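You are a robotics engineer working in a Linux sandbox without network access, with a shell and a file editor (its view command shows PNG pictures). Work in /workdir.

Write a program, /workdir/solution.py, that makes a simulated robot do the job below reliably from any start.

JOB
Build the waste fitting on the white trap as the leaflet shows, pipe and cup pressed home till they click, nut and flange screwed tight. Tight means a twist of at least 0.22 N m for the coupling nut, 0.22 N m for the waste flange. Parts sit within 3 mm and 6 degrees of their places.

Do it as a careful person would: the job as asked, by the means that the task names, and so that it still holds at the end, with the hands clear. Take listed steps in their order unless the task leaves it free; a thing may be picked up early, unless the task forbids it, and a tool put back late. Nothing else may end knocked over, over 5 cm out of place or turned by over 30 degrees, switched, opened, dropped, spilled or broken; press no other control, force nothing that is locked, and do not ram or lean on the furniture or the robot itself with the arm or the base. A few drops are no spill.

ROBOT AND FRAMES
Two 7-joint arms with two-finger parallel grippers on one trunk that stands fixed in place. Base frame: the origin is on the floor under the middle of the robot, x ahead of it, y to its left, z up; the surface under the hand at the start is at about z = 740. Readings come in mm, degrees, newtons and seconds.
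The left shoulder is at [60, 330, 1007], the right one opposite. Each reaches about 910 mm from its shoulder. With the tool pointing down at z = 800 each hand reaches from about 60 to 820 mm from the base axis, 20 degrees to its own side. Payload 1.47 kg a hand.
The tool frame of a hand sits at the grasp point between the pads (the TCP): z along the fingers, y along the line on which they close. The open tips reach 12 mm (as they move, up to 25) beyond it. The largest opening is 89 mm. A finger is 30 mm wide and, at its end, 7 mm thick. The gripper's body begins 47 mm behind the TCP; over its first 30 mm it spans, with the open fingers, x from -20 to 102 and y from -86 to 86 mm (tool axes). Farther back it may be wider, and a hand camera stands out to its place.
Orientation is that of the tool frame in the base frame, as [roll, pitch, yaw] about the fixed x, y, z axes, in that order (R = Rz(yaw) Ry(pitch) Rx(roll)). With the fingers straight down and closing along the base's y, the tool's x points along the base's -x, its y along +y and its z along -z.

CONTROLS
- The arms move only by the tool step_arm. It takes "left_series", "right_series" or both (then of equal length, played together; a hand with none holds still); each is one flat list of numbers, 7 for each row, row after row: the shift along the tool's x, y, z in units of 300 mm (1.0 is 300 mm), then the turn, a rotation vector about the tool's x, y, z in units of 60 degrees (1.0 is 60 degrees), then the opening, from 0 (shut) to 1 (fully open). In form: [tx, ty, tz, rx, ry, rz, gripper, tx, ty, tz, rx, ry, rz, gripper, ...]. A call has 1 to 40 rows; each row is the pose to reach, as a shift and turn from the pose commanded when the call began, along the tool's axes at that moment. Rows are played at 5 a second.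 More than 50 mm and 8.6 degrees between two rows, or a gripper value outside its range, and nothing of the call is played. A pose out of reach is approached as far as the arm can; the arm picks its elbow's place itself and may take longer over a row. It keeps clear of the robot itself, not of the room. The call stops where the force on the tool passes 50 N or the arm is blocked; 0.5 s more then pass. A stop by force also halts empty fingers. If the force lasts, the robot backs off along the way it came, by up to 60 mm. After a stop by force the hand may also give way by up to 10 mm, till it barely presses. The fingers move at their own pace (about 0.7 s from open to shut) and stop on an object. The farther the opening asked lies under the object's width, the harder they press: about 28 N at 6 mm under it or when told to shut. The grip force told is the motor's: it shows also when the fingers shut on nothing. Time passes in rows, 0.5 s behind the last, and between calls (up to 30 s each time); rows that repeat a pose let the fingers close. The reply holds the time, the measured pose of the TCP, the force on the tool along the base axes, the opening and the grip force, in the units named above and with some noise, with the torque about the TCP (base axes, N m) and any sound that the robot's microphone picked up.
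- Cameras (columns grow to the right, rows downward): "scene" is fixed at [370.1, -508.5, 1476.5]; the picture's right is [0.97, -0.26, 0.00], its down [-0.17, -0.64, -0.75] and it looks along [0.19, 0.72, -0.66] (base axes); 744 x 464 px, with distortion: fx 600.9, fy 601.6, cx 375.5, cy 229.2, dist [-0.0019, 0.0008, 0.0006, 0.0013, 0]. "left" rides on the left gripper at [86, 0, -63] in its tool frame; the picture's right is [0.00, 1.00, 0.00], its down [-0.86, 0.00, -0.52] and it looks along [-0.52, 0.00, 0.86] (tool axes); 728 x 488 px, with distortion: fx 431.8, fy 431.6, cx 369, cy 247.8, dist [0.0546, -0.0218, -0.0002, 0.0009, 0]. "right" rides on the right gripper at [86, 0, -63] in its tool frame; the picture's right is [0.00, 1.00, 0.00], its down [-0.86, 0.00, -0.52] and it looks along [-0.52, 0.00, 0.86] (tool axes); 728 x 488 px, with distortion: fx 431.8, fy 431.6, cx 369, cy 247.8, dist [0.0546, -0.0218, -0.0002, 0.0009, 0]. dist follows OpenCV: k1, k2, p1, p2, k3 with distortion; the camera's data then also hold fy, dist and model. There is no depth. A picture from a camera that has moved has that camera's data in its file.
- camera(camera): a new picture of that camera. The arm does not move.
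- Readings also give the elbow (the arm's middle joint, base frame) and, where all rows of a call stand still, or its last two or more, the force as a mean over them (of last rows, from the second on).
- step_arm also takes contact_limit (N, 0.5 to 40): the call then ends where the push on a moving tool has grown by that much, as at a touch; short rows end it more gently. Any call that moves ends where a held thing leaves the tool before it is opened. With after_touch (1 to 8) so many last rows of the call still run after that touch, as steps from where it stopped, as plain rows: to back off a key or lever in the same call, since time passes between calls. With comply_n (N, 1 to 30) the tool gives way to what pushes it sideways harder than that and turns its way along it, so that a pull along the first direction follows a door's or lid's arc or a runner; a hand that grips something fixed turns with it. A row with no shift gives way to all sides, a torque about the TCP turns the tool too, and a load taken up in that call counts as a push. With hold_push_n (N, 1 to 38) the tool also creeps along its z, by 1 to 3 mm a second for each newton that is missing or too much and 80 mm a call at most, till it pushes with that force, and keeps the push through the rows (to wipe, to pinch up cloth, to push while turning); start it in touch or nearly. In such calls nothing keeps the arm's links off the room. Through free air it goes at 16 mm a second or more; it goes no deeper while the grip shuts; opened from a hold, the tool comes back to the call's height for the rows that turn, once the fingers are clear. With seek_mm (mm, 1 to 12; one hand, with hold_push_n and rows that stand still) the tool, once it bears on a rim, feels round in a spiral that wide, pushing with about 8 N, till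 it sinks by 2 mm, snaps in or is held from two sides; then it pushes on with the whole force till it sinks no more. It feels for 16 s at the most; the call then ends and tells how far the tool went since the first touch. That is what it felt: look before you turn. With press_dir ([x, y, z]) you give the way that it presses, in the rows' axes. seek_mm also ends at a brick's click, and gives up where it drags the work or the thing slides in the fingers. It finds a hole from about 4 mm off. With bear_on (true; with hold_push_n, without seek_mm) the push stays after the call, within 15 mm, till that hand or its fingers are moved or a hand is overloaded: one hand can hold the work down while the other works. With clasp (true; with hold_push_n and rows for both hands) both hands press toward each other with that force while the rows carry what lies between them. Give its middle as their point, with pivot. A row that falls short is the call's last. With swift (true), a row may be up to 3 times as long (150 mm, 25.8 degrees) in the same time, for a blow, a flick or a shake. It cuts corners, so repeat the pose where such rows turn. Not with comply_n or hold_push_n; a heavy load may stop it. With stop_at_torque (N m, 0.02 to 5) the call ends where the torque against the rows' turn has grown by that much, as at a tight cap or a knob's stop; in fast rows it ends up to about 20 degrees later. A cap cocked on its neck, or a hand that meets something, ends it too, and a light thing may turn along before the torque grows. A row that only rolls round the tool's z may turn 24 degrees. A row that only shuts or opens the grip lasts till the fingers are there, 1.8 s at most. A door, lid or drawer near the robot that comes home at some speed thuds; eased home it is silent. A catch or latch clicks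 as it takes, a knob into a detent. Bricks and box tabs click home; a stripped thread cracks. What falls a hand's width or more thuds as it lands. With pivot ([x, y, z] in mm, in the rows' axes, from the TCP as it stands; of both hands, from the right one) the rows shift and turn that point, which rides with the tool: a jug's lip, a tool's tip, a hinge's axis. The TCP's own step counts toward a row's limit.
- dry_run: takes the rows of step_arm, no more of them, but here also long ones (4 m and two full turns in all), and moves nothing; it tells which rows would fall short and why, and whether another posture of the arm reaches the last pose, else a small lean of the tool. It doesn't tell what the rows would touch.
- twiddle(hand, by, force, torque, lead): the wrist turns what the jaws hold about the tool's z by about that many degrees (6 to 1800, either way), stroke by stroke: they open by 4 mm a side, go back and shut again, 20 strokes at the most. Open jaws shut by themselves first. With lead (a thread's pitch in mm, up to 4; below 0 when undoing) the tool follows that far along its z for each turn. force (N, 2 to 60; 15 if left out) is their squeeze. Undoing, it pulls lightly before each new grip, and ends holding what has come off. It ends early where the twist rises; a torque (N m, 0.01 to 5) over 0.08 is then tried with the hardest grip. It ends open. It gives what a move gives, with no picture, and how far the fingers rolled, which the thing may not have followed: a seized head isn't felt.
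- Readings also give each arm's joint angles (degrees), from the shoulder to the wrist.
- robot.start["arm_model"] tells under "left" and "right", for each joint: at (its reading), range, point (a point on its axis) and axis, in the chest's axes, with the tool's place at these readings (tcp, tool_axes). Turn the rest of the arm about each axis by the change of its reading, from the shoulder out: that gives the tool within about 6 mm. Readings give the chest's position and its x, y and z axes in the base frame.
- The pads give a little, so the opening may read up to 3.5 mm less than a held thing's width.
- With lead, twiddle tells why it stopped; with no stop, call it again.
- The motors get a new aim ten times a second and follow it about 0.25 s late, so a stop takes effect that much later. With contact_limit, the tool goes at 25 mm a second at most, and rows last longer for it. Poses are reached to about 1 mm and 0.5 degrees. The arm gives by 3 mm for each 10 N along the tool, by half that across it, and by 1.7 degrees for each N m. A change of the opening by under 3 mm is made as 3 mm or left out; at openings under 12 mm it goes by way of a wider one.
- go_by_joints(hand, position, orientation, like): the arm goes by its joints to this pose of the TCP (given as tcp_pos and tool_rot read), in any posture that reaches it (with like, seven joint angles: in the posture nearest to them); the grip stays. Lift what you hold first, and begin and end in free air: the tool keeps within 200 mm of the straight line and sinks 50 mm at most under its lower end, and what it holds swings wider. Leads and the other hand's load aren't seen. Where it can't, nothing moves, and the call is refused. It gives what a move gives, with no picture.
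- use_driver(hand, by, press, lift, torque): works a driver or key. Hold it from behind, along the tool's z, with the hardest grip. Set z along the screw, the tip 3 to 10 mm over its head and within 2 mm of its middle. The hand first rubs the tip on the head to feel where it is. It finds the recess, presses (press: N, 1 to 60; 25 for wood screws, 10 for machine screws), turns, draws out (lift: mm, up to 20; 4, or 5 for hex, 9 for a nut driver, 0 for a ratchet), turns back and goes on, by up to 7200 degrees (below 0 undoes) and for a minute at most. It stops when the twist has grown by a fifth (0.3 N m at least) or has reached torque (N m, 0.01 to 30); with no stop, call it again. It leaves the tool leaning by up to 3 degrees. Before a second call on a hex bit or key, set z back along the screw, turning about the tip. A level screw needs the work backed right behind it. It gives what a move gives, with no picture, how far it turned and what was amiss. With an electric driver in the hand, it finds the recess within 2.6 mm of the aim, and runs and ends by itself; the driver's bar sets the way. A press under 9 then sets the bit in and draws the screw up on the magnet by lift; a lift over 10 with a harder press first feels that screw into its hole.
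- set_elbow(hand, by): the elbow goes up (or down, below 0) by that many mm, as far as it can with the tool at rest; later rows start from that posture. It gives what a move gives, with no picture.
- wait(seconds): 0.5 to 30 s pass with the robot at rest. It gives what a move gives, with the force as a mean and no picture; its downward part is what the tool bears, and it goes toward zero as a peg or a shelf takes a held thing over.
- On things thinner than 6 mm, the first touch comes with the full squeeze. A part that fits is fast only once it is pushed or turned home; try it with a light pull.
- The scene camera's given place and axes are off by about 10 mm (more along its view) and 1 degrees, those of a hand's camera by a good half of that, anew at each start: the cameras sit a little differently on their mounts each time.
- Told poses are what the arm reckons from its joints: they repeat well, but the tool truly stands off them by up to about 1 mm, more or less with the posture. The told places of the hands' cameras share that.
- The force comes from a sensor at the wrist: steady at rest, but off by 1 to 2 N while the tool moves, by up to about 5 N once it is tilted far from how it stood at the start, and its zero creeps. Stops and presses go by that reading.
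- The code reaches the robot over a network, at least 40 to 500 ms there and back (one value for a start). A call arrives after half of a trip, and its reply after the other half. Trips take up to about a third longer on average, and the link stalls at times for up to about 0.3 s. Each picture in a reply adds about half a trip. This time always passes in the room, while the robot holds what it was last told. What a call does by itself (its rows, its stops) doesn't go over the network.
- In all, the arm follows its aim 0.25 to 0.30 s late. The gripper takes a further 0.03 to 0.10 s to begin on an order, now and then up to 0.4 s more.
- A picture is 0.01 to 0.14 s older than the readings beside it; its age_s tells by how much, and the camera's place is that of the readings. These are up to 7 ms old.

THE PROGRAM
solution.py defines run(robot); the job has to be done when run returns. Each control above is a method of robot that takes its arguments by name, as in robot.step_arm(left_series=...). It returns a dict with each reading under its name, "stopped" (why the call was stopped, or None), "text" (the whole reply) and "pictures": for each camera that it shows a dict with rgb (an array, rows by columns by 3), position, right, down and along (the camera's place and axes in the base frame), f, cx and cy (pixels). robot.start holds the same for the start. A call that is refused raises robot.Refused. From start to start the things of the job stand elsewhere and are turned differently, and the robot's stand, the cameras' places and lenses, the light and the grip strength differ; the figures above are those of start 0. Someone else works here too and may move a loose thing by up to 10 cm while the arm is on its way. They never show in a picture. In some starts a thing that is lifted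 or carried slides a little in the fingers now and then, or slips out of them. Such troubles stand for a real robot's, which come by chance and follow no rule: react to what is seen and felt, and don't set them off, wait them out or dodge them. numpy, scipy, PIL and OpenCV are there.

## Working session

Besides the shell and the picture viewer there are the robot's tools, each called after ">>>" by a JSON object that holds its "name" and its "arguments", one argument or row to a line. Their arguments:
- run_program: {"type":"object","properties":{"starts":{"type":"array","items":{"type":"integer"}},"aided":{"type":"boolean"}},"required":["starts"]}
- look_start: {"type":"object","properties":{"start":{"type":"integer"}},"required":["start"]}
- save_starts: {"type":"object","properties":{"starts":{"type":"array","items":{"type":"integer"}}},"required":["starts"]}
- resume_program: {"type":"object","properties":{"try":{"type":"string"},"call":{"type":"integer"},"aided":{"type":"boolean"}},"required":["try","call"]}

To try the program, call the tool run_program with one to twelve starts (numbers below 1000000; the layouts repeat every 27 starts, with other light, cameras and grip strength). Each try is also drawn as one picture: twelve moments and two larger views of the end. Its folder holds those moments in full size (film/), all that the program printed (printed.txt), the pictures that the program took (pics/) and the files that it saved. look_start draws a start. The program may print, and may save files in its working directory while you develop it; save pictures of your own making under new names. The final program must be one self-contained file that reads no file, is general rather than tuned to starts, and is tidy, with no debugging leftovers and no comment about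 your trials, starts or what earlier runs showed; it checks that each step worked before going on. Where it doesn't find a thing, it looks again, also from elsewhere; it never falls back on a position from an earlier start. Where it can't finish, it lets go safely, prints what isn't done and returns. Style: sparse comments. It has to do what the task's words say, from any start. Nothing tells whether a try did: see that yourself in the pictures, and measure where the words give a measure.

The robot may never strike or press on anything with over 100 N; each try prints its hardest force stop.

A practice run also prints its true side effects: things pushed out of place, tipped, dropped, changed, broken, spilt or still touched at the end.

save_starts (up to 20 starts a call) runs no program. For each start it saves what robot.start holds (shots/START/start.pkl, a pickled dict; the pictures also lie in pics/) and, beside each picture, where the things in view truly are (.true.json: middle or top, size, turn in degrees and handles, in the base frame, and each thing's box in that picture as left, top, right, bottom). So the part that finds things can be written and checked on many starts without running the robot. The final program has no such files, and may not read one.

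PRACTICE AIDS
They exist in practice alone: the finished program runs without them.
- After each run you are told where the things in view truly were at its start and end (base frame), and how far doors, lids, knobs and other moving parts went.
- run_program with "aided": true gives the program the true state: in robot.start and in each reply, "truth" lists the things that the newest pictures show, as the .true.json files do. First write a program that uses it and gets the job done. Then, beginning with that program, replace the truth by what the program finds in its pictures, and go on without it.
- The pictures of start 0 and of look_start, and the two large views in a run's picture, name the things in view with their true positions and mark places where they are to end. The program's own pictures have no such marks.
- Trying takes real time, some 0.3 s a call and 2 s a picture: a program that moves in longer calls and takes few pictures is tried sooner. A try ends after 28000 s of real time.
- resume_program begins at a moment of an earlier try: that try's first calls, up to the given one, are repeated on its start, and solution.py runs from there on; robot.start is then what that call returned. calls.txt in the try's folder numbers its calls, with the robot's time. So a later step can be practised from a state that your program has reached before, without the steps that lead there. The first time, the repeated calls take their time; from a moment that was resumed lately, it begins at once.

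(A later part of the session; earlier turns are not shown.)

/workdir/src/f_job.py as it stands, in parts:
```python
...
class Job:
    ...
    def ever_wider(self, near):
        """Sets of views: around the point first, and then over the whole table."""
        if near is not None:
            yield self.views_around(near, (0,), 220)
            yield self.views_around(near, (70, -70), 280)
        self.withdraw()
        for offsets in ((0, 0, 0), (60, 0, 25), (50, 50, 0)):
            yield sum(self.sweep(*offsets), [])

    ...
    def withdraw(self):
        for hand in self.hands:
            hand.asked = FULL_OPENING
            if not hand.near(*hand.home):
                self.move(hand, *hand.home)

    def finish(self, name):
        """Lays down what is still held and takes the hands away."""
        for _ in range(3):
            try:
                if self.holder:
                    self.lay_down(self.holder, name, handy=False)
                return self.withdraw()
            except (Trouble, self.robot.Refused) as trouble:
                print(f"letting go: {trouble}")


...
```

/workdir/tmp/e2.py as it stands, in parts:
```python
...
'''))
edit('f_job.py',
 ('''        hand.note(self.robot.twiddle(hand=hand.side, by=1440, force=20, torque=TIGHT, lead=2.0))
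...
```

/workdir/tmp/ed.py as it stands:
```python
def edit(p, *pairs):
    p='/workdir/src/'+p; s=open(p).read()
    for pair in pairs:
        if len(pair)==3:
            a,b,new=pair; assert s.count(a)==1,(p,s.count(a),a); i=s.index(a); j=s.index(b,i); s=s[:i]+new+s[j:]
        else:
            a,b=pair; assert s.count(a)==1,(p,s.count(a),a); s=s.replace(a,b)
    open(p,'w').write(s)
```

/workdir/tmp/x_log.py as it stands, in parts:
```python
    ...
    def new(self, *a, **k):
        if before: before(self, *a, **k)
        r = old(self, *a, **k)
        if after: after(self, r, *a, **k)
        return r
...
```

>>> {"name": "run_program", "arguments": {
  "starts": [171,172,173,174,175,176,177,178,179,180,181,188],
  "aided": true
}}

```text
start 171: the program ran to its end; ended at 755 s after 402 calls; force stops 0; side effects: none; picture: runs/072_start171/film.png
truly, at the start (base frame, mm): pipe seal middle [565.0, 356.0, 744.0], turned 87.0 degrees; waste gasket middle [700.0, -106.0, 744.0], turned -52.0 degrees; basin plug middle [490.0, 125.0, 755.0], turned 58.0 degrees; tail pipe middle [720.0, 298.0, 756.0], turned -120.0 degrees; coupling nut middle [688.0, 451.0, 751.0], turned 95.0 degrees; waste cup middle [728.0, -8.0, 762.0], turned -27.0 degrees; waste flange middle [609.0, -40.0, 754.0], turned 107.0 degrees
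truly, at the end (base frame, mm): waste gasket middle [600.0, 149.0, 908.0], turned -5.0 degrees; basin plug middle [600.0, 150.0, 916.0], turned 69.0 degrees; tail pipe middle [600.0, 150.0, 842.0], turned 47.0 degrees; coupling nut middle [600.0, 150.0, 833.0], turned 59.0 degrees; waste cup middle [600.0, 150.0, 886.0], turned -17.0 degrees; waste flange middle [600.0, 150.0, 906.0], turned 115.0 degrees
755 the waste fitting is built

start 172: the program ran to its end; ended at 742 s after 371 calls; force stops 0; side effects: none; picture: runs/072_start172/film.png
truly, at the start (base frame, mm): pipe seal middle [613.0, 443.0, 744.0], turned 115.0 degrees; waste gasket middle [623.0, -76.0, 744.0], turned -166.0 degrees; basin plug middle [725.0, -64.0, 755.0], turned 31.0 degrees; tail pipe middle [541.0, 328.0, 756.0], turned 62.0 degrees; coupling nut middle [688.0, 320.0, 751.0], turned -110.0 degrees; waste cup middle [519.0, 218.0, 762.0], turned 122.0 degrees; waste flange middle [663.0, -201.0, 754.0], turned 2.0 degrees
truly, at the end (base frame, mm): waste gasket middle [600.0, 100.0, 908.0], turned -162.0 degrees; tail pipe middle [600.0, 100.0, 842.0], turned 45.0 degrees; coupling nut middle [600.0, 100.0, 833.0], turned -135.0 degrees; waste cup middle [600.0, 100.0, 886.0], turned 121.0 degrees; waste flange middle [600.0, 100.0, 906.0], turned 22.0 degrees
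742 the waste fitting is built

start 173: the program ran to its end; ended at 764 s after 357 calls; force stops 0; side effects: none; picture: runs/072_start173/film.png
truly, at the start (base frame, mm): pipe seal middle [523.0, 154.0, 744.0], turned 135.0 degrees; waste gasket middle [475.0, -94.0, 744.0], turned 36.0 degrees; basin plug middle [624.0, -327.0, 755.0], turned -119.0 degrees; tail pipe middle [469.0, 24.0, 756.0], turned -129.0 degrees; coupling nut middle [560.0, 249.0, 751.0], turned -132.0 degrees; waste cup middle [664.0, 74.0, 762.0], turned 165.0 degrees; waste flange middle [706.0, -259.0, 754.0], turned -68.0 degrees
truly, at the end (base frame, mm): waste gasket middle [600.0, -51.0, 908.0], turned 45.0 degrees; basin plug middle [600.0, -50.0, 916.0], turned -96.0 degrees; tail pipe middle [600.0, -50.0, 842.0], turned 59.0 degrees; coupling nut middle [600.0, -50.0, 833.0], turned -160.0 degrees; waste cup middle [600.0, -50.0, 886.0], turned 159.0 degrees; waste flange middle [600.0, -50.0, 906.0], turned -93.0 degrees
183 seal: it is no longer where it was
763 the waste fitting is built

start 174: the program ran to its end; ended at 696 s after 354 calls; force stops 0; side effects: none; picture: runs/072_start174/film.png
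truly, at the start (base frame, mm): pipe seal middle [685.0, 281.0, 744.0], turned 79.0 degrees; waste gasket middle [561.0, -95.0, 744.0], turned 105.0 degrees; basin plug middle [643.0, -42.0, 755.0], turned -70.0 degrees; tail pipe middle [538.0, 141.0, 756.0], turned 142.0 degrees; coupling nut middle [754.0, 262.0, 751.0], turned -166.0 degrees; waste cup middle [555.0, 251.0, 762.0], turned 152.0 degrees; waste flange middle [442.0, -75.0, 754.0], turned -75.0 degrees
truly, at the end (base frame, mm): waste gasket middle [651.0, 100.0, 908.0], turned 122.0 degrees; basin plug middle [651.0, 100.0, 916.0], turned -67.0 degrees; tail pipe middle [650.0, 100.0, 842.0], turned 130.0 degrees; coupling nut middle [650.0, 100.0, 833.0], turned 131.0 degrees; waste cup middle [650.0, 100.0, 886.0], turned 141.0 degrees; waste flange middle [650.0, 100.0, 906.0], turned -61.0 degrees
695 the waste fitting is built

start 175: the program ran to its end; ended at 659 s after 341 calls; force stops 0; side effects: none; picture: runs/072_start175/film.png
truly, at the start (base frame, mm): pipe seal middle [455.0, 342.0, 744.0], turned 70.0 degrees; waste gasket middle [519.0, -9.0, 744.0], turned -168.0 degrees; basin plug middle [577.0, -182.0, 755.0], turned 87.0 degrees; tail pipe middle [757.0, 410.0, 756.0], turned -56.0 degrees; coupling nut middle [677.0, 300.0, 751.0], turned -116.0 degrees; waste cup middle [563.0, 245.0, 762.0], turned 139.0 degrees; waste flange middle [672.0, -42.0, 754.0], turned 155.0 degrees
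truly, at the end (base frame, mm): waste gasket middle [600.0, 100.0, 908.0], turned -144.0 degrees; basin plug middle [600.0, 100.0, 916.0], turned 118.0 degrees; tail pipe middle [600.0, 100.0, 842.0], turned 45.0 degrees; coupling nut middle [600.0, 100.0, 833.0], turned -149.0 degrees; waste cup middle [600.0, 100.0, 886.0], turned 134.0 degrees; waste flange middle [600.0, 100.0, 906.0], turned 149.0 degrees
658 the waste fitting is built

start 176: the program ran to its end; ended at 801 s after 400 calls; force stops 0; side effects: none; picture: runs/072_start176/film.png
truly, at the start (base frame, mm): pipe seal middle [496.0, 194.0, 744.0], turned 169.0 degrees; waste gasket middle [693.0, 47.0, 744.0], turned 70.0 degrees; basin plug middle [751.0, -102.0, 755.0], turned -120.0 degrees; tail pipe middle [416.0, 197.0, 756.0], turned -91.0 degrees; coupling nut middle [482.0, 81.0, 751.0], turned 17.0 degrees; waste cup middle [638.0, -98.0, 762.0], turned -113.0 degrees; waste flange middle [587.0, -215.0, 754.0], turned -28.0 degrees
truly, at the end (base frame, mm): waste gasket middle [601.0, 150.0, 908.0], turned 85.0 degrees; basin plug middle [600.0, 149.0, 916.0], turned -89.0 degrees; tail pipe middle [600.0, 150.0, 842.0], turned 152.0 degrees; coupling nut middle [600.0, 150.0, 833.0], turned 28.0 degrees; waste cup middle [600.0, 150.0, 886.0], turned -110.0 degrees; waste flange middle [600.0, 150.0, 906.0], turned 84.0 degrees
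174 seal: it is no longer where it was
553 flange: it slipped out of the fingers
619 flange: it slipped out of the fingers
800 the waste fitting is built

start 177: the program ran to its end; ended at 727 s after 370 calls; force stops 0; side effects: none; picture: runs/072_start177/film.png
truly, at the start (base frame, mm): pipe seal middle [552.0, -9.0, 744.0], turned -93.0 degrees; waste gasket middle [634.0, -167.0, 744.0], turned 172.0 degrees; basin plug middle [673.0, -285.0, 755.0], turned 38.0 degrees; tail pipe middle [747.0, 221.0, 756.0], turned -139.0 degrees; coupling nut middle [550.0, -82.0, 751.0], turned -116.0 degrees; waste cup middle [684.0, 139.0, 762.0], turned -172.0 degrees; waste flange middle [439.0, -32.0, 754.0], turned -65.0 degrees
truly, at the end (base frame, mm): waste gasket middle [650.0, 0.0, 908.0], turned -143.0 degrees; basin plug middle [650.0, 0.0, 916.0], turned 67.0 degrees; tail pipe middle [650.0, 0.0, 842.0], turned 74.0 degrees; coupling nut middle [650.0, 0.0, 833.0], turned -132.0 degrees; waste cup middle [650.0, 0.0, 886.0], turned 174.0 degrees; waste flange middle [650.0, 0.0, 906.0], turned -69.0 degrees
282 nut: it slipped out of the fingers
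726 the waste fitting is built

start 178: the program ran to its end; ended at 763 s after 355 calls; force stops 0; side effects: none; picture: runs/072_start178/film.png
truly, at the start (base frame, mm): pipe seal middle [547.0, 158.0, 744.0], turned 41.0 degrees; waste gasket middle [449.0, 133.0, 744.0], turned 42.0 degrees; basin plug middle [644.0, -276.0, 755.0], turned 136.0 degrees; tail pipe middle [359.0, 85.0, 756.0], turned 4.0 degrees; coupling nut middle [557.0, 263.0, 751.0], turned 122.0 degrees; waste cup middle [593.0, -173.0, 762.0], turned 167.0 degrees; waste flange middle [499.0, -25.0, 754.0], turned 41.0 degrees
truly, at the end (base frame, mm): waste gasket middle [600.0, 50.0, 908.0], turned 40.0 degrees; basin plug middle [600.0, 50.0, 916.0], turned 166.0 degrees; tail pipe middle [600.0, 50.0, 842.0], turned -60.0 degrees; coupling nut middle [600.0, 50.0, 833.0], turned 105.0 degrees; waste cup middle [600.0, 50.0, 886.0], turned -179.0 degrees; waste flange middle [600.0, 50.0, 906.0], turned -22.0 degrees
762 the waste fitting is built

start 179: the program ran to its end; ended at 647 s after 337 calls; force stops 0; side effects: none; picture: runs/072_start179/film.png
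truly, at the start (base frame, mm): pipe seal middle [485.0, 70.0, 744.0], turned 94.0 degrees; waste gasket middle [391.0, -205.0, 744.0], turned -110.0 degrees; basin plug middle [761.0, -301.0, 755.0], turned -52.0 degrees; tail pipe middle [476.0, 226.0, 756.0], turned 159.0 degrees; coupling nut middle [526.0, -122.0, 751.0], turned -108.0 degrees; waste cup middle [669.0, 214.0, 762.0], turned -155.0 degrees; waste flange middle [624.0, -138.0, 754.0], turned 152.0 degrees; leaflet middle [885.0, -2.0, 873.0], turned -85.0 degrees
truly, at the end (base frame, mm): waste gasket middle [600.0, 50.0, 908.0], turned -83.0 degrees; basin plug middle [600.0, 50.0, 916.0], turned -17.0 degrees; tail pipe middle [600.0, 50.0, 842.0], turned -59.0 degrees; coupling nut middle [600.0, 50.0, 833.0], turned -96.0 degrees; waste cup middle [600.0, 50.0, 886.0], turned -162.0 degrees; waste flange middle [600.0, 50.0, 906.0], turned 149.0 degrees
647 the waste fitting is built

start 180: the program ran to its end; ended at 848 s after 383 calls; force stops 0; side effects: none; picture: runs/072_start180/film.png
truly, at the start (base frame, mm): pipe seal middle [598.0, 298.0, 744.0], turned 71.0 degrees; waste gasket middle [660.0, -408.0, 744.0], turned 47.0 degrees; basin plug middle [597.0, -229.0, 755.0], turned -52.0 degrees; tail pipe middle [604.0, 168.0, 756.0], turned 29.0 degrees; coupling nut middle [490.0, -35.0, 751.0], turned -56.0 degrees; waste cup middle [444.0, 99.0, 762.0], turned -32.0 degrees; waste flange middle [709.0, -200.0, 754.0], turned 117.0 degrees
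truly, at the end (base frame, mm): pipe seal middle [600.0, 0.0, 836.0], turned 42.0 degrees; waste gasket middle [601.0, 0.0, 908.0], turned 74.0 degrees; basin plug middle [600.0, 0.0, 916.0], turned -30.0 degrees; tail pipe middle [600.0, 0.0, 842.0], turned -120.0 degrees; coupling nut middle [600.0, 0.0, 833.0], turned -94.0 degrees; waste cup middle [600.0, 0.0, 886.0], turned -44.0 degrees; waste flange middle [600.0, 0.0, 906.0], turned 116.0 degrees
532 gasket: it is no longer where it was
571 gasket: it slipped out of the fingers
847 the waste fitting is built

start 181: the program ran to its end; ended at 653 s after 339 calls; force stops 0; side effects: none; picture: runs/072_start181/film.png
truly, at the start (base frame, mm): pipe seal middle [699.0, 278.0, 744.0], turned -10.0 degrees; waste gasket middle [647.0, -377.0, 744.0], turned -159.0 degrees; basin plug middle [720.0, -181.0, 755.0], turned 150.0 degrees; tail pipe middle [519.0, 152.0, 756.0], turned 142.0 degrees; coupling nut middle [695.0, 168.0, 751.0], turned -79.0 degrees; waste cup middle [552.0, -354.0, 762.0], turned -71.0 degrees; waste flange middle [409.0, -101.0, 754.0], turned 89.0 degrees
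truly, at the end (base frame, mm): pipe seal middle [651.0, 0.0, 836.0], turned -38.0 degrees; waste gasket middle [650.0, 0.0, 908.0], turned -107.0 degrees; basin plug middle [650.0, 0.0, 916.0], turned 164.0 degrees; tail pipe middle [650.0, 0.0, 842.0], turned -134.0 degrees; coupling nut middle [650.0, 0.0, 833.0], turned -92.0 degrees; waste cup middle [650.0, 0.0, 886.0], turned -46.0 degrees; waste flange middle [650.0, 0.0, 906.0], turned 81.0 degrees
653 the waste fitting is built

start 188: the program ran to its end; ended at 780 s after 375 calls; force stops 0; side effects: none; picture: runs/072_start188/film.png
truly, at the start (base frame, mm): pipe seal middle [801.0, 234.0, 744.0], turned -97.0 degrees; waste gasket middle [640.0, 189.0, 744.0], turned 169.0 degrees; basin plug middle [722.0, -92.0, 755.0], turned 14.0 degrees; tail pipe middle [727.0, 100.0, 756.0], turned -43.0 degrees; coupling nut middle [463.0, -12.0, 751.0], turned -135.0 degrees; waste cup middle [531.0, -310.0, 762.0], turned 139.0 degrees; waste flange middle [672.0, -196.0, 754.0], turned -118.0 degrees
truly, at the end (base frame, mm): waste gasket middle [600.0, 50.0, 908.0], turned -176.0 degrees; basin plug middle [600.0, 50.0, 916.0], turned 28.0 degrees; tail pipe middle [600.0, 50.0, 842.0], turned 166.0 degrees; coupling nut middle [600.0, 50.0, 833.0], turned -132.0 degrees; waste cup middle [600.0, 50.0, 886.0], turned 171.0 degrees; waste flange middle [600.0, 50.0, 906.0], turned -98.0 degrees
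96 pipe: it is no longer where it was
525 gasket: it slipped out of the fingers
779 the waste fitting is built
```

```bash
cd /workdir; python3 tmp/summ.py 072
```

```text
072_start171 pi 28N 64.4 se 16N 93.6 nu N 82.3 cu 20N 123.7 ga 13N 163.5 fl N 151.9 pl 6N 160.5
      100 pipe lay
      505 gasket lay
072_start172 pi 20N 64.2 se 13N 92.0 nu N 81.0 cu 28N 123.3 ga 13N 163.0 fl N 151.4 pl 6N 160.0
072_start173 pi 28N 63.9 se 13N 92.6 nu N 81.4 cu 20N 123.3 ga 13N 163.5 fl N 151.5 pl N 160.3
072_start174 pi 20N 64.5 se 13N 93.9 nu N 81.4 cu 20N 123.8 ga 13N 163.1 fl 6N 151.5 pl N 158.8
072_start175 pi 28N 64.5 se 19N 90.9 nu N 81.4 cu 28N 123.6 ga 13N 163.7 fl N 151.4 pl N 159.4
072_start176 pi 28N 64.5 se 16N 92.9 nu N 82.0 cu 35N 123.5 ga 13N 164.4 fl N 152.1 pl N 159.7
072_start177 pi 20N 64.3 se 13N 93.0 nu N 81.0 cu 28N 123.6 ga 13N 163.6 fl N 151.9 pl 6N 160.5
072_start178 pi 28N 64.6 se 13N 92.3 nu N 81.2 cu 28N 123.6 ga 13N 163.3 fl N 151.4 pl N 159.3
072_start179 pi 35N 64.6 se 13N 93.0 nu N 81.3 cu 28N 123.5 ga 13N 163.7 fl N 151.7 pl 6N 160.4
072_start180 pi 28N 64.4 se 16N 92.5 nu 6N 81.2 cu 20N 123.5 ga 13N 163.5 fl N 151.8 pl 6N 159.6
072_start181 pi 28N 64.4 se 13N 91.7 nu N 81.0 cu 28N 123.3 ga 13N 163.4 fl N 151.7 pl 6N 159.9
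072_start188 pi 28N 64.2 se 13N 92.8 nu N 81.0 cu 28N 123.3 ga 13N 163.7 fl N 151.6 pl 6N 159.5
```

```bash
cd /workdir; cp -r src tmp/src_072; python3 - <<'E'
from PIL import Image
import glob
ims=[]
for r in ('067_start166','067_start167','072_start172'):
    p=sorted(glob.glob(f'runs/{r}/pics/*.png'))[-1]; ims.append(Image.open(p).convert('RGB').crop((164,0,564,400)))
o=Image.new('RGB',(1200,400))
for i,m in enumerate(ims): o.paste(m,(400*i,0))
o.save('tmp/last3.png')
E
grep -h "stack" runs/067_start166/log.txt | tail -1;  grep -h "stack" runs/067_start167/log.txt | tail -1; grep -h "stack" runs/072_start172/log.txt | tail -1
```

```text
 691   stack [ -0.9  -0.2 159.8] 0.87 err [-0.1 -0.7 -1.4] tilt 0/0
 786   stack [ -0.6  -0.5 160.6] 0.77 err [-0.1 -0.5  0.5] tilt 0/0
 737   stack [ -0.1  -0.9 160. ] 0.86 err [-0.1  0.1 -1.3] tilt 0/0
```

View /workdir/tmp/last3.png

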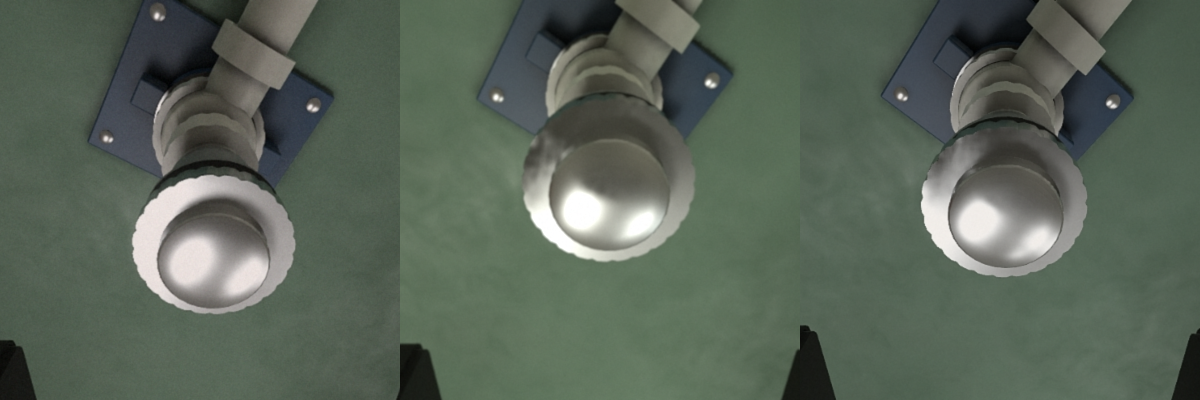

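>>> {"name": "run_program", "arguments": {
  "starts": [182,183,184,185,186,187,189,190,191,192,193,194],
  "aided": true
}}

```text
start 182: the program ran to its end; ended at 701 s after 346 calls; force stops 0; side effects: none; picture: runs/073_start182/film.png
truly, at the start (base frame, mm): pipe seal middle [589.0, 211.0, 744.0], turned -100.0 degrees; waste gasket middle [640.0, -144.0, 744.0], turned 56.0 degrees; basin plug middle [508.0, -13.0, 755.0], turned -4.0 degrees; tail pipe middle [470.0, 90.0, 756.0], turned 143.0 degrees; coupling nut middle [604.0, 343.0, 751.0], turned 110.0 degrees; waste cup middle [660.0, 135.0, 762.0], turned -164.0 degrees; waste flange middle [697.0, -243.0, 754.0], turned 139.0 degrees
truly, at the end (base frame, mm): waste gasket middle [650.0, 0.0, 908.0], turned 41.0 degrees; basin plug middle [650.0, 0.0, 916.0], turned -3.0 degrees; tail pipe middle [650.0, 0.0, 842.0], turned -76.0 degrees; coupling nut middle [650.0, 0.0, 833.0], turned 74.0 degrees; waste cup middle [650.0, 0.0, 886.0], turned -174.0 degrees; waste flange middle [650.0, 0.0, 906.0], turned 140.0 degrees
700 the waste fitting is built

start 183: the program ran to its end; ended at 898 s after 397 calls; force stops 0; side effects: none; picture: runs/073_start183/film.png
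truly, at the start (base frame, mm): pipe seal middle [697.0, 284.0, 744.0], turned 131.0 degrees; waste gasket middle [384.0, -55.0, 744.0], turned -158.0 degrees; basin plug middle [622.0, -216.0, 755.0], turned -82.0 degrees; tail pipe middle [478.0, 4.0, 756.0], turned 144.0 degrees; coupling nut middle [655.0, 182.0, 751.0], turned -22.0 degrees; waste cup middle [620.0, -345.0, 762.0], turned 100.0 degrees; waste flange middle [683.0, -92.0, 754.0], turned 33.0 degrees
truly, at the end (base frame, mm): waste gasket middle [600.0, 50.0, 908.0], turned -146.0 degrees; basin plug middle [600.0, 50.0, 916.0], turned -67.0 degrees; tail pipe middle [600.0, 50.0, 842.0], turned -60.0 degrees; coupling nut middle [600.0, 50.0, 833.0], turned -35.0 degrees; waste cup middle [600.0, 50.0, 886.0], turned 131.0 degrees; waste flange middle [600.0, 50.0, 906.0], turned 35.0 degrees
206 seal: it slipped out of the fingers
831 plug: it slipped out of the fingers
897 the waste fitting is built

start 184: the program ran to its end; ended at 736 s after 355 calls; force stops 0; side effects: none; picture: runs/073_start184/film.png
truly, at the start (base frame, mm): pipe seal middle [521.0, 217.0, 744.0], turned -40.0 degrees; waste gasket middle [561.0, -128.0, 744.0], turned 139.0 degrees; basin plug middle [325.0, -78.0, 755.0], turned -51.0 degrees; tail pipe middle [626.0, 370.0, 756.0], turned -85.0 degrees; coupling nut middle [632.0, 256.0, 751.0], turned -31.0 degrees; waste cup middle [683.0, -66.0, 762.0], turned -13.0 degrees; waste flange middle [442.0, 4.0, 754.0], turned 123.0 degrees
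truly, at the end (base frame, mm): waste gasket middle [600.0, 49.0, 908.0], turned 162.0 degrees; basin plug middle [600.0, 50.0, 916.0], turned -20.0 degrees; tail pipe middle [600.0, 50.0, 842.0], turned -106.0 degrees; coupling nut middle [600.0, 50.0, 833.0], turned -58.0 degrees; waste cup middle [600.0, 50.0, 886.0], turned -9.0 degrees; waste flange middle [600.0, 50.0, 906.0], turned 132.0 degrees
735 the waste fitting is built

start 185: the program ran to its end; ended at 725 s after 373 calls; force stops 0; side effects: none; picture: runs/073_start185/film.png
truly, at the start (base frame, mm): pipe seal middle [670.0, 300.0, 744.0], turned 153.0 degrees; waste gasket middle [484.0, 88.0, 744.0], turned 118.0 degrees; basin plug middle [562.0, -224.0, 755.0], turned -30.0 degrees; tail pipe middle [701.0, 157.0, 756.0], turned -134.0 degrees; coupling nut middle [495.0, -62.0, 751.0], turned -112.0 degrees; waste cup middle [647.0, -93.0, 762.0], turned 159.0 degrees; waste flange middle [659.0, -277.0, 754.0], turned -10.0 degrees
truly, at the end (base frame, mm): pipe seal middle [600.0, 50.0, 836.0], turned 126.0 degrees; waste gasket middle [600.0, 51.0, 908.0], turned 111.0 degrees; tail pipe middle [600.0, 50.0, 842.0], turned 106.0 degrees; coupling nut middle [600.0, 50.0, 833.0], turned -93.0 degrees; waste cup middle [600.0, 50.0, 886.0], turned -179.0 degrees
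130 pipe: it is no longer where it was
725 the waste fitting is built

start 186: the program ran to its end; ended at 788 s after 373 calls; force stops 0; side effects: none; picture: runs/073_start186/film.png
truly, at the start (base frame, mm): pipe seal middle [675.0, 182.0, 744.0], turned 95.0 degrees; waste gasket middle [701.0, -331.0, 744.0], turned 115.0 degrees; basin plug middle [576.0, -122.0, 755.0], turned 42.0 degrees; tail pipe middle [593.0, 195.0, 756.0], turned 30.0 degrees; coupling nut middle [477.0, 74.0, 751.0], turned 125.0 degrees; waste cup middle [694.0, -154.0, 762.0], turned 10.0 degrees; waste flange middle [477.0, -249.0, 754.0], turned 56.0 degrees
truly, at the end (base frame, mm): waste gasket middle [601.0, 50.0, 908.0], turned 145.0 degrees; basin plug middle [601.0, 50.0, 916.0], turned 57.0 degrees; tail pipe middle [600.0, 50.0, 842.0], turned -106.0 degrees; coupling nut middle [600.0, 50.0, 833.0], turned 108.0 degrees; waste cup middle [600.0, 50.0, 886.0], turned 29.0 degrees; waste flange middle [600.0, 50.0, 906.0], turned 73.0 degrees
788 the waste fitting is built

start 187: the program ran to its end; ended at 676 s after 348 calls; force stops 0; side effects: none; picture: runs/073_start187/film.png
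truly, at the start (base frame, mm): pipe seal middle [495.0, 209.0, 744.0], turned 177.0 degrees; waste gasket middle [644.0, -143.0, 744.0], turned 104.0 degrees; basin plug middle [726.0, -129.0, 755.0], turned -41.0 degrees; tail pipe middle [507.0, 57.0, 756.0], turned -57.0 degrees; coupling nut middle [767.0, 51.0, 751.0], turned 113.0 degrees; waste cup middle [686.0, 310.0, 762.0], turned 167.0 degrees; waste flange middle [611.0, -242.0, 754.0], turned 125.0 degrees
truly, at the end (base frame, mm): waste gasket middle [651.0, 100.0, 908.0], turned 101.0 degrees; basin plug middle [650.0, 100.0, 916.0], turned -27.0 degrees; tail pipe middle [650.0, 100.0, 842.0], turned -75.0 degrees; coupling nut middle [650.0, 100.0, 833.0], turned 125.0 degrees; waste cup middle [650.0, 100.0, 886.0], turned 149.0 degrees; waste flange middle [650.0, 100.0, 906.0], turned 134.0 degrees
676 the waste fitting is built

start 189: the program ran to its end; ended at 677 s after 343 calls; force stops 0; side effects: none; picture: runs/073_start189/film.png
truly, at the start (base frame, mm): pipe seal middle [405.0, 234.0, 744.0], turned -121.0 degrees; waste gasket middle [699.0, -18.0, 744.0], turned 45.0 degrees; basin plug middle [619.0, -108.0, 755.0], turned -152.0 degrees; tail pipe middle [612.0, 256.0, 756.0], turned 157.0 degrees; coupling nut middle [715.0, 392.0, 751.0], turned -138.0 degrees; waste cup middle [523.0, -57.0, 762.0], turned 139.0 degrees; waste flange middle [496.0, 97.0, 754.0], turned -131.0 degrees
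truly, at the end (base frame, mm): waste gasket middle [601.0, 100.0, 908.0], turned 117.0 degrees; basin plug middle [599.0, 100.0, 916.0], turned -126.0 degrees; tail pipe middle [600.0, 100.0, 842.0], turned -89.0 degrees; coupling nut middle [600.0, 100.0, 833.0], turned -165.0 degrees; waste cup middle [600.0, 100.0, 886.0], turned 156.0 degrees; waste flange middle [600.0, 100.0, 906.0], turned -117.0 degrees
676 the waste fitting is built

start 190: the program ran to its end; ended at 1034 s after 496 calls; force stops 0; side effects: none; picture: runs/073_start190/film.png
truly, at the start (base frame, mm): pipe seal middle [470.0, 196.0, 744.0], turned -40.0 degrees; waste gasket middle [766.0, 97.0, 744.0], turned 134.0 degrees; basin plug middle [656.0, -135.0, 755.0], turned -79.0 degrees; tail pipe middle [711.0, 269.0, 756.0], turned 3.0 degrees; coupling nut middle [573.0, -83.0, 751.0], turned -146.0 degrees; waste cup middle [482.0, 90.0, 762.0], turned 125.0 degrees; waste flange middle [642.0, -266.0, 754.0], turned -38.0 degrees
truly, at the end (base frame, mm): waste gasket middle [651.0, 50.0, 908.0], turned -145.0 degrees; basin plug middle [650.0, 50.0, 916.0], turned -62.0 degrees; tail pipe middle [650.0, 50.0, 842.0], turned -119.0 degrees; coupling nut middle [650.0, 50.0, 833.0], turned -125.0 degrees; waste cup middle [650.0, 50.0, 886.0], turned 128.0 degrees; waste flange middle [650.0, 50.0, 906.0], turned -109.0 degrees
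184 seal: it slipped out of the fingers
728 flange: it slipped out of the fingers
1034 the waste fitting is built

start 191: the program ran to its end; ended at 765 s after 408 calls; force stops 0; side effects: none; picture: runs/073_start191/film.png
truly, at the start (base frame, mm): pipe seal middle [701.0, 50.0, 744.0], turned -72.0 degrees; waste gasket middle [708.0, -374.0, 744.0], turned 71.0 degrees; basin plug middle [492.0, -305.0, 755.0], turned 12.0 degrees; tail pipe middle [661.0, 204.0, 756.0], turned -95.0 degrees; coupling nut middle [580.0, 91.0, 751.0], turned -126.0 degrees; waste cup middle [424.0, -49.0, 762.0], turned 36.0 degrees; waste flange middle [468.0, -154.0, 754.0], turned -161.0 degrees
truly, at the end (base frame, mm): tail pipe middle [600.0, -50.0, 842.0], turned 113.0 degrees; coupling nut middle [600.0, -50.0, 833.0], turned -145.0 degrees; waste cup middle [600.0, -50.0, 886.0], turned 54.0 degrees; waste flange middle [600.0, -50.0, 906.0], turned -168.0 degrees
139 pipe: it slipped out of the fingers
183 pipe: it is no longer where it was
764 the waste fitting is built

start 192: the program ran to its end; ended at 723 s after 381 calls; force stops 0; side effects: none; picture: runs/073_start192/film.png
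truly, at the start (base frame, mm): pipe seal middle [567.0, 204.0, 744.0], turned -78.0 degrees; waste gasket middle [456.0, 156.0, 744.0], turned -104.0 degrees; basin plug middle [471.0, -227.0, 755.0], turned 19.0 degrees; tail pipe middle [740.0, 253.0, 756.0], turned -152.0 degrees; coupling nut middle [482.0, 2.0, 751.0], turned 27.0 degrees; waste cup middle [703.0, -38.0, 762.0], turned -126.0 degrees; waste flange middle [676.0, -137.0, 754.0], turned 118.0 degrees
truly, at the end (base frame, mm): waste gasket middle [600.0, 49.0, 908.0], turned -103.0 degrees; basin plug middle [600.0, 50.0, 916.0], turned 46.0 degrees; tail pipe middle [600.0, 50.0, 842.0], turned -104.0 degrees; coupling nut middle [600.0, 50.0, 833.0], turned 38.0 degrees; waste cup middle [600.0, 50.0, 886.0], turned -122.0 degrees; waste flange middle [600.0, 50.0, 906.0], turned 135.0 degrees
723 the waste fitting is built

start 193: the program ran to its end; ended at 892 s after 413 calls; force stops 0; side effects: none; picture: runs/073_start193/film.png
truly, at the start (base frame, mm): pipe seal middle [575.0, 217.0, 744.0], turned -130.0 degrees; waste gasket middle [514.0, -177.0, 744.0], turned 122.0 degrees; basin plug middle [716.0, -178.0, 755.0], turned -174.0 degrees; tail pipe middle [589.0, 125.0, 756.0], turned 127.0 degrees; coupling nut middle [716.0, 96.0, 751.0], turned -170.0 degrees; waste cup middle [611.0, -172.0, 762.0], turned -142.0 degrees; waste flange middle [705.0, -384.0, 754.0], turned 136.0 degrees
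truly, at the end (base frame, mm): waste gasket middle [601.0, -50.0, 908.0], turned 134.0 degrees; tail pipe middle [600.0, -50.0, 842.0], turned 61.0 degrees; coupling nut middle [600.0, -50.0, 833.0], turned 170.0 degrees; waste cup middle [600.0, -50.0, 886.0], turned -70.0 degrees; waste flange middle [600.0, -50.0, 906.0], turned 164.0 degrees
237 seal: it sticks to the finger
491 cup: it slipped out of the fingers
892 the waste fitting is built

start 194: the program ran to its end; ended at 647 s after 352 calls; force stops 0; side effects: none; picture: runs/073_start194/film.png
truly, at the start (base frame, mm): pipe seal middle [529.0, 21.0, 744.0], turned -159.0 degrees; waste gasket middle [589.0, -108.0, 744.0], turned -75.0 degrees; basin plug middle [693.0, -213.0, 755.0], turned 36.0 degrees; tail pipe middle [539.0, 245.0, 756.0], turned 52.0 degrees; coupling nut middle [747.0, 205.0, 751.0], turned -152.0 degrees; waste cup middle [666.0, 229.0, 762.0], turned -79.0 degrees; waste flange middle [499.0, 105.0, 754.0], turned 140.0 degrees
truly, at the end (base frame, mm): waste gasket middle [651.0, 49.0, 908.0], turned -61.0 degrees; basin plug middle [650.0, 49.0, 916.0], turned 50.0 degrees; tail pipe middle [650.0, 50.0, 842.0], turned 136.0 degrees; coupling nut middle [650.0, 50.0, 833.0], turned -172.0 degrees; waste cup middle [650.0, 50.0, 886.0], turned -85.0 degrees; waste flange middle [650.0, 50.0, 906.0], turned 140.0 degrees
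646 the waste fitting is built
```

```bash
cd /workdir; python3 tmp/summ.py 073 | grep -v "pipe lay"
```

```text
073_start182 pi 28N 63.7 se 13N 92.5 nu N 81.9 cu 20N 123.3 ga 13N 162.9 fl N 151.5 pl N 159.5
073_start183 pi 28N 64.5 se 19N 92.5 nu N 81.8 cu 20N 123.4 ga 13N 163.5 fl N 151.3 pl N 159.7
073_start184 pi 20N 63.8 se 19N 92.1 nu N 80.5 cu 28N 123.6 ga 13N 163.2 fl N 151.4 pl 6N 159.8
073_start185 pi 28N 64.1 se 13N 90.9 nu N 81.8 cu 20N 123.6 ga 13N 163.3 fl N 152.0 pl 6N 160.2
073_start186 pi 28N 65.2 se 19N 91.5 nu N 80.9 cu 20N 123.3 ga 13N 163.1 fl 6N 151.6 pl N 160.0
073_start187 pi 20N 64.6 se 13N 92.2 nu N 82.2 cu 20N 123.8 ga 13N 163.4 fl N 151.9 pl 6N 158.4
073_start189 pi 28N 65.0 se 13N 93.2 nu N 81.4 cu 28N 123.5 ga 13N 163.5 fl N 151.7 pl 6N 159.5
      104 pipe load [-5.5 -0.6  5.5] turn 6.9 [0.37, 0.79] w 31.2 err [-0.3  0.2 -0.6] tilt 83/83
073_start190 pi 28N 64.5 se 13N 90.5 nu N 81.1 cu 28N 123.2 ga 16N 163.4 fl N 151.4 pl 6N 159.2
      186 seal ['heard: thud']
      311 seal lay
      798 flange load [-0.6 -0.2  1. ] turn 1.9 [0.44, 0.47] w 37.2 err [ 0.1 -1.8 -0.2] tilt 80/80
      817 flange lay
073_start191 pi 20N 64.9 se 19N 91.9 nu N 81.4 cu 35N 123.5 ga 13N 163.6 fl N 151.4 pl N 160.2
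073_start192 pi 28N 64.3 se 22N 91.2 nu N 81.9 cu 28N 123.2 ga 16N 163.4 fl N 151.6 pl 6N 160.1
073_start193 pi 28N 64.5 se 13N 93.8 nu N 81.2 cu 28N 123.8 ga 16N 163.6 fl N 152.1 pl 6N 160.3
      546 cup load [0.3 0.  0.1] turn 0.8 [0.36, 0.32] w 46.3 err [ 0.3 -0.4 -0.3] tilt 174/172
      552 cup load [-0.   0.1 -0.1] turn 0.5 [0.41, 0.36] w 46.3 err [ 0.2 -0.4 -1. ] tilt 80/83
073_start194 pi 28N 64.6 se 19N 92.1 nu N 81.5 cu 28N 123.6 ga 13N 163.5 fl N 151.5 pl 6N 160.8
```

```bash
cd /workdir; sed -n '/state seal/,/gauge/p' runs/073_start193/log.txt | cut -c1-170; echo; sed -n '/state seal/,/gauge/p' runs/073_start190/log.txt | cut -c1-170; for s in 185 191 193; do grep -h "stack" runs/073_start$s/log.txt | tail -3; done
```

```text
 187 state seal after call 87
 187 == seal
 187 take left [570.6 203.5 768.4] [-15.  -0.   0.] effort 8
 202   touch True low corner 0.7 [-0.8  0.7  0.3]
 207   shut w 11.7 low corner 3.7 [-0.1  1.  -0.1]
 208   load [0.  0.4 0.4] turn 0.6 [0.8, 0.8] w 11.7 err [-0.1 -0.  -0.6] tilt 1/0
 212   load [-0.3 -0.5  0.4] turn 3.0 [0.81, 0.82] w 11.2 err [-0.2  0.4  0.4] tilt 3/4
 217   load [ 0.  -0.1  0.3] turn 0.2 [0.82, 0.82] w 11.2 err [-0.5 -0.1 -0.5] tilt 0/1
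 222   let go l [592.5 -62.8 905.4] [-39.  -3.   0.] w11.2 F[-0.2  0.9  0.6] [  0.5  -0.5 136.5]
 225   push 9  tips [ -8.3 -11.1 139.1] w 11.2 [-1.8  2.1  8.7]
 229   push 2.5  tips [ -8.8 -11.  139.3] w 15.6 [0.6 0.4 2.2]
 237 !! seal: it sticks to the finger
 239 == seal
 241   load [-0.4  0.2  1.7] turn 3.5 [0.57, 0.81] w 10.9 err [-0.7 -0.1 -0.6] tilt 3/5
 248   load [-0.  -0.3 -0.1] turn 0.3 [0.81, 0.81] w 10.9 err [-0.5  0.2 -0.5] tilt 0/1
 252   let go l [593.8 -63.8 905.2] [-30.  -3.   2.] w10.9 F[ 0.2  0.4 -0.2] [  0.2   0.3 136.5]
 254   push 9  tips [ -6.3 -12.2 138.8] w 10.9 [-0.9  1.1  9. ]
 258   push 2.5  tips [ -6.8 -12.6 139. ] w 14.8 [-1.   0.9  3. ]
 270   stack [ -0.3   0.2 134.7] 0.86 err [-0.5 -0.1 -0.5] tilt 1/1
 275   gauge 28 -> 28.3 asked 28.0

 163 state seal after call 83
 163 == seal
 163 take left [474.8 211.6 769.1] [-15.  -0.   0.] effort 8
 176   touch True low corner 0.0 [0.1 0.2 0.5]
 179   shut w 11.7 low corner 4.0 [0.2 0.  0. ]
 181   load [-0.1 -0.2 -0.2] turn 0.7 [0.82, 0.82] w 11.7 err [-0.2  0.2  0.3] tilt 1/0
 184 !! seal: it slipped out of the fingers
 186   >> ['heard: thud']
 194   stack None 0.5 
 202 loose gasket(766,97) cup(481,90) nut(573,-82) plug(657,-134) flange(642,-265)
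 211 loose seal(745,9) gasket(766,97) cup(481,91) nut(573,-82) plug(656,-134) flange(642,-265)
 211 == seal
 211 nudge
 250 loose seal(749,-11) gasket(766,96) nut(573,-82) plug(656,-135) cup(481,91) flange(642,-265)
 250 nudge
 288 loose seal(726,-53) nut(573,-82) plug(656,-135) gasket(766,96) cup(481,91) flange(642,-265)
 288 take right [726.7 -67.4 769.2] [ 0. -0.  0.] effort 7
 304   touch True low corner -0.1 [-0.1 -0.7  0.6]
 310   shut w 12.0 low corner 4.1 [-0.3 -0.7  0.2]
 311   load [-0.1 -0.4 -0.7] turn 0.3 [0.83, 0.84] w 12.0 err [ 0.4  0.4 -0.1] tilt 0/0
 311 lay down
 323   let go r [ 545.3 -213.5  769.4] [20.  0. -0.] w12.0 F[ 0.  -0.5  0.7] [-109.8 -249.8    0.7]
 325   push 9  tips [-104.  -262.9    4.6] w 12.0 [-0.8 -0.2  8.2]
 329   push 2.5  tips [-104.1 -263.2   -0. ] w 15.1 [-1.3 -0.9  3.1]
 336   shut w 0.0 low corner 23.6 [-0.4 -0.7 -0.1]
 340 loose seal(541,-199) nut(574,-82) plug(656,-135) gasket(766,96) cup(481,91) flange(642,-265)
 340 take left [ 527.3 -199.8  769.2] [-90.  -0.   0.] effort 12
 360   touch True low corner -0.0 [ 0.2 -0.1  0.6]
 365   shut w 11.7 low corner 4.2 [0.1 0.  0.1]
 367   load [-0.4 -0.  -0.2] turn 0.5 [0.75, 0.76] w 11.7 err [-0.3  0.4 -0.2] tilt 1/1
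 371   load [-0.1 -0.1  0. ] turn 0.1 [0.79, 0.8] w 11.7 err [-0.5  0.8  0.2] tilt 0/1
 373   load [ 0.1 -0.  -0. ] turn 0.2 [0.79, 0.79] w 11.7 err [-0.1  0.2 -0.3] tilt 0/1
 377   let go l [645.2  37.7 906.1] [-22.   1.  -0.] w11.7 F[ 0.8 -0.1  0. ] [  0.3   0.1 136.7]
 380   push 9  tips [ -4.4 -13.8 137.9] w 11.7 [-0.7  0.8  8.2]
 383   push 2.5  tips [ -4.6 -14.1 138. ] w 14.8 [ 0.2 -0.6  2.5]
 394   stack [  0.2   0.1 134. ] 0.89 err [0.2 0.5 0.3] tilt 1/1
 399   gauge 28 -> 27.6 asked 28.0
 602   stack [  0.1   0.2 157.7] 0.87 err [-0.5  0.  -0.5] tilt 0/0
 687   stack [ -0.    0.2 152. ] 0.85 err [-0.6  0.1 -0.2] tilt 0/0
 720   stack [ -0.3   0.5 160.2] 0.85 err [-0.8  0.4 -0.5] tilt 0/0
 647   stack [ -0.2   0.  157.7] 0.84 err [-0.5  0.4 -0.3] tilt 0/0
 729   stack [ -0.3   0.  151.4] 0.86 err [-0.6  0.4 -0.6] tilt 0/0
 760   stack [  1.2  -0.2 160.2] 0.83 err [ 0.8  0.2 -0.5] tilt 0/0
 767   stack [  0.1  -0.2 158.2] 0.86 err [-0.1 -0.4 -0.5] tilt 0/0
 851   stack [  0.2  -0.1 152.1] 0.85 err [-0.  -0.3 -0.5] tilt 0/0
 887   stack [  0.4  -0.  160.3] 0.83 err [ 0.2 -0.1 -0.8] tilt 0/0
```

```bash
cd /workdir/tmp; python3 - <<'E'
from ed import edit
edit('f_job.py',
 ('''        """Lays down what is still held and takes the hands away."""
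''','''        """Lays down what is still held and takes the hands away."""
        if self.bench.leaflet is None:  # the hands have not yet left their height
            return
'''),
 ("                return self.withdraw()\n","                self.withdraw()\n                return\n"))
E
cd ..; tmp/build.sh tmp/x_log.py
```

```text
(no output)
```

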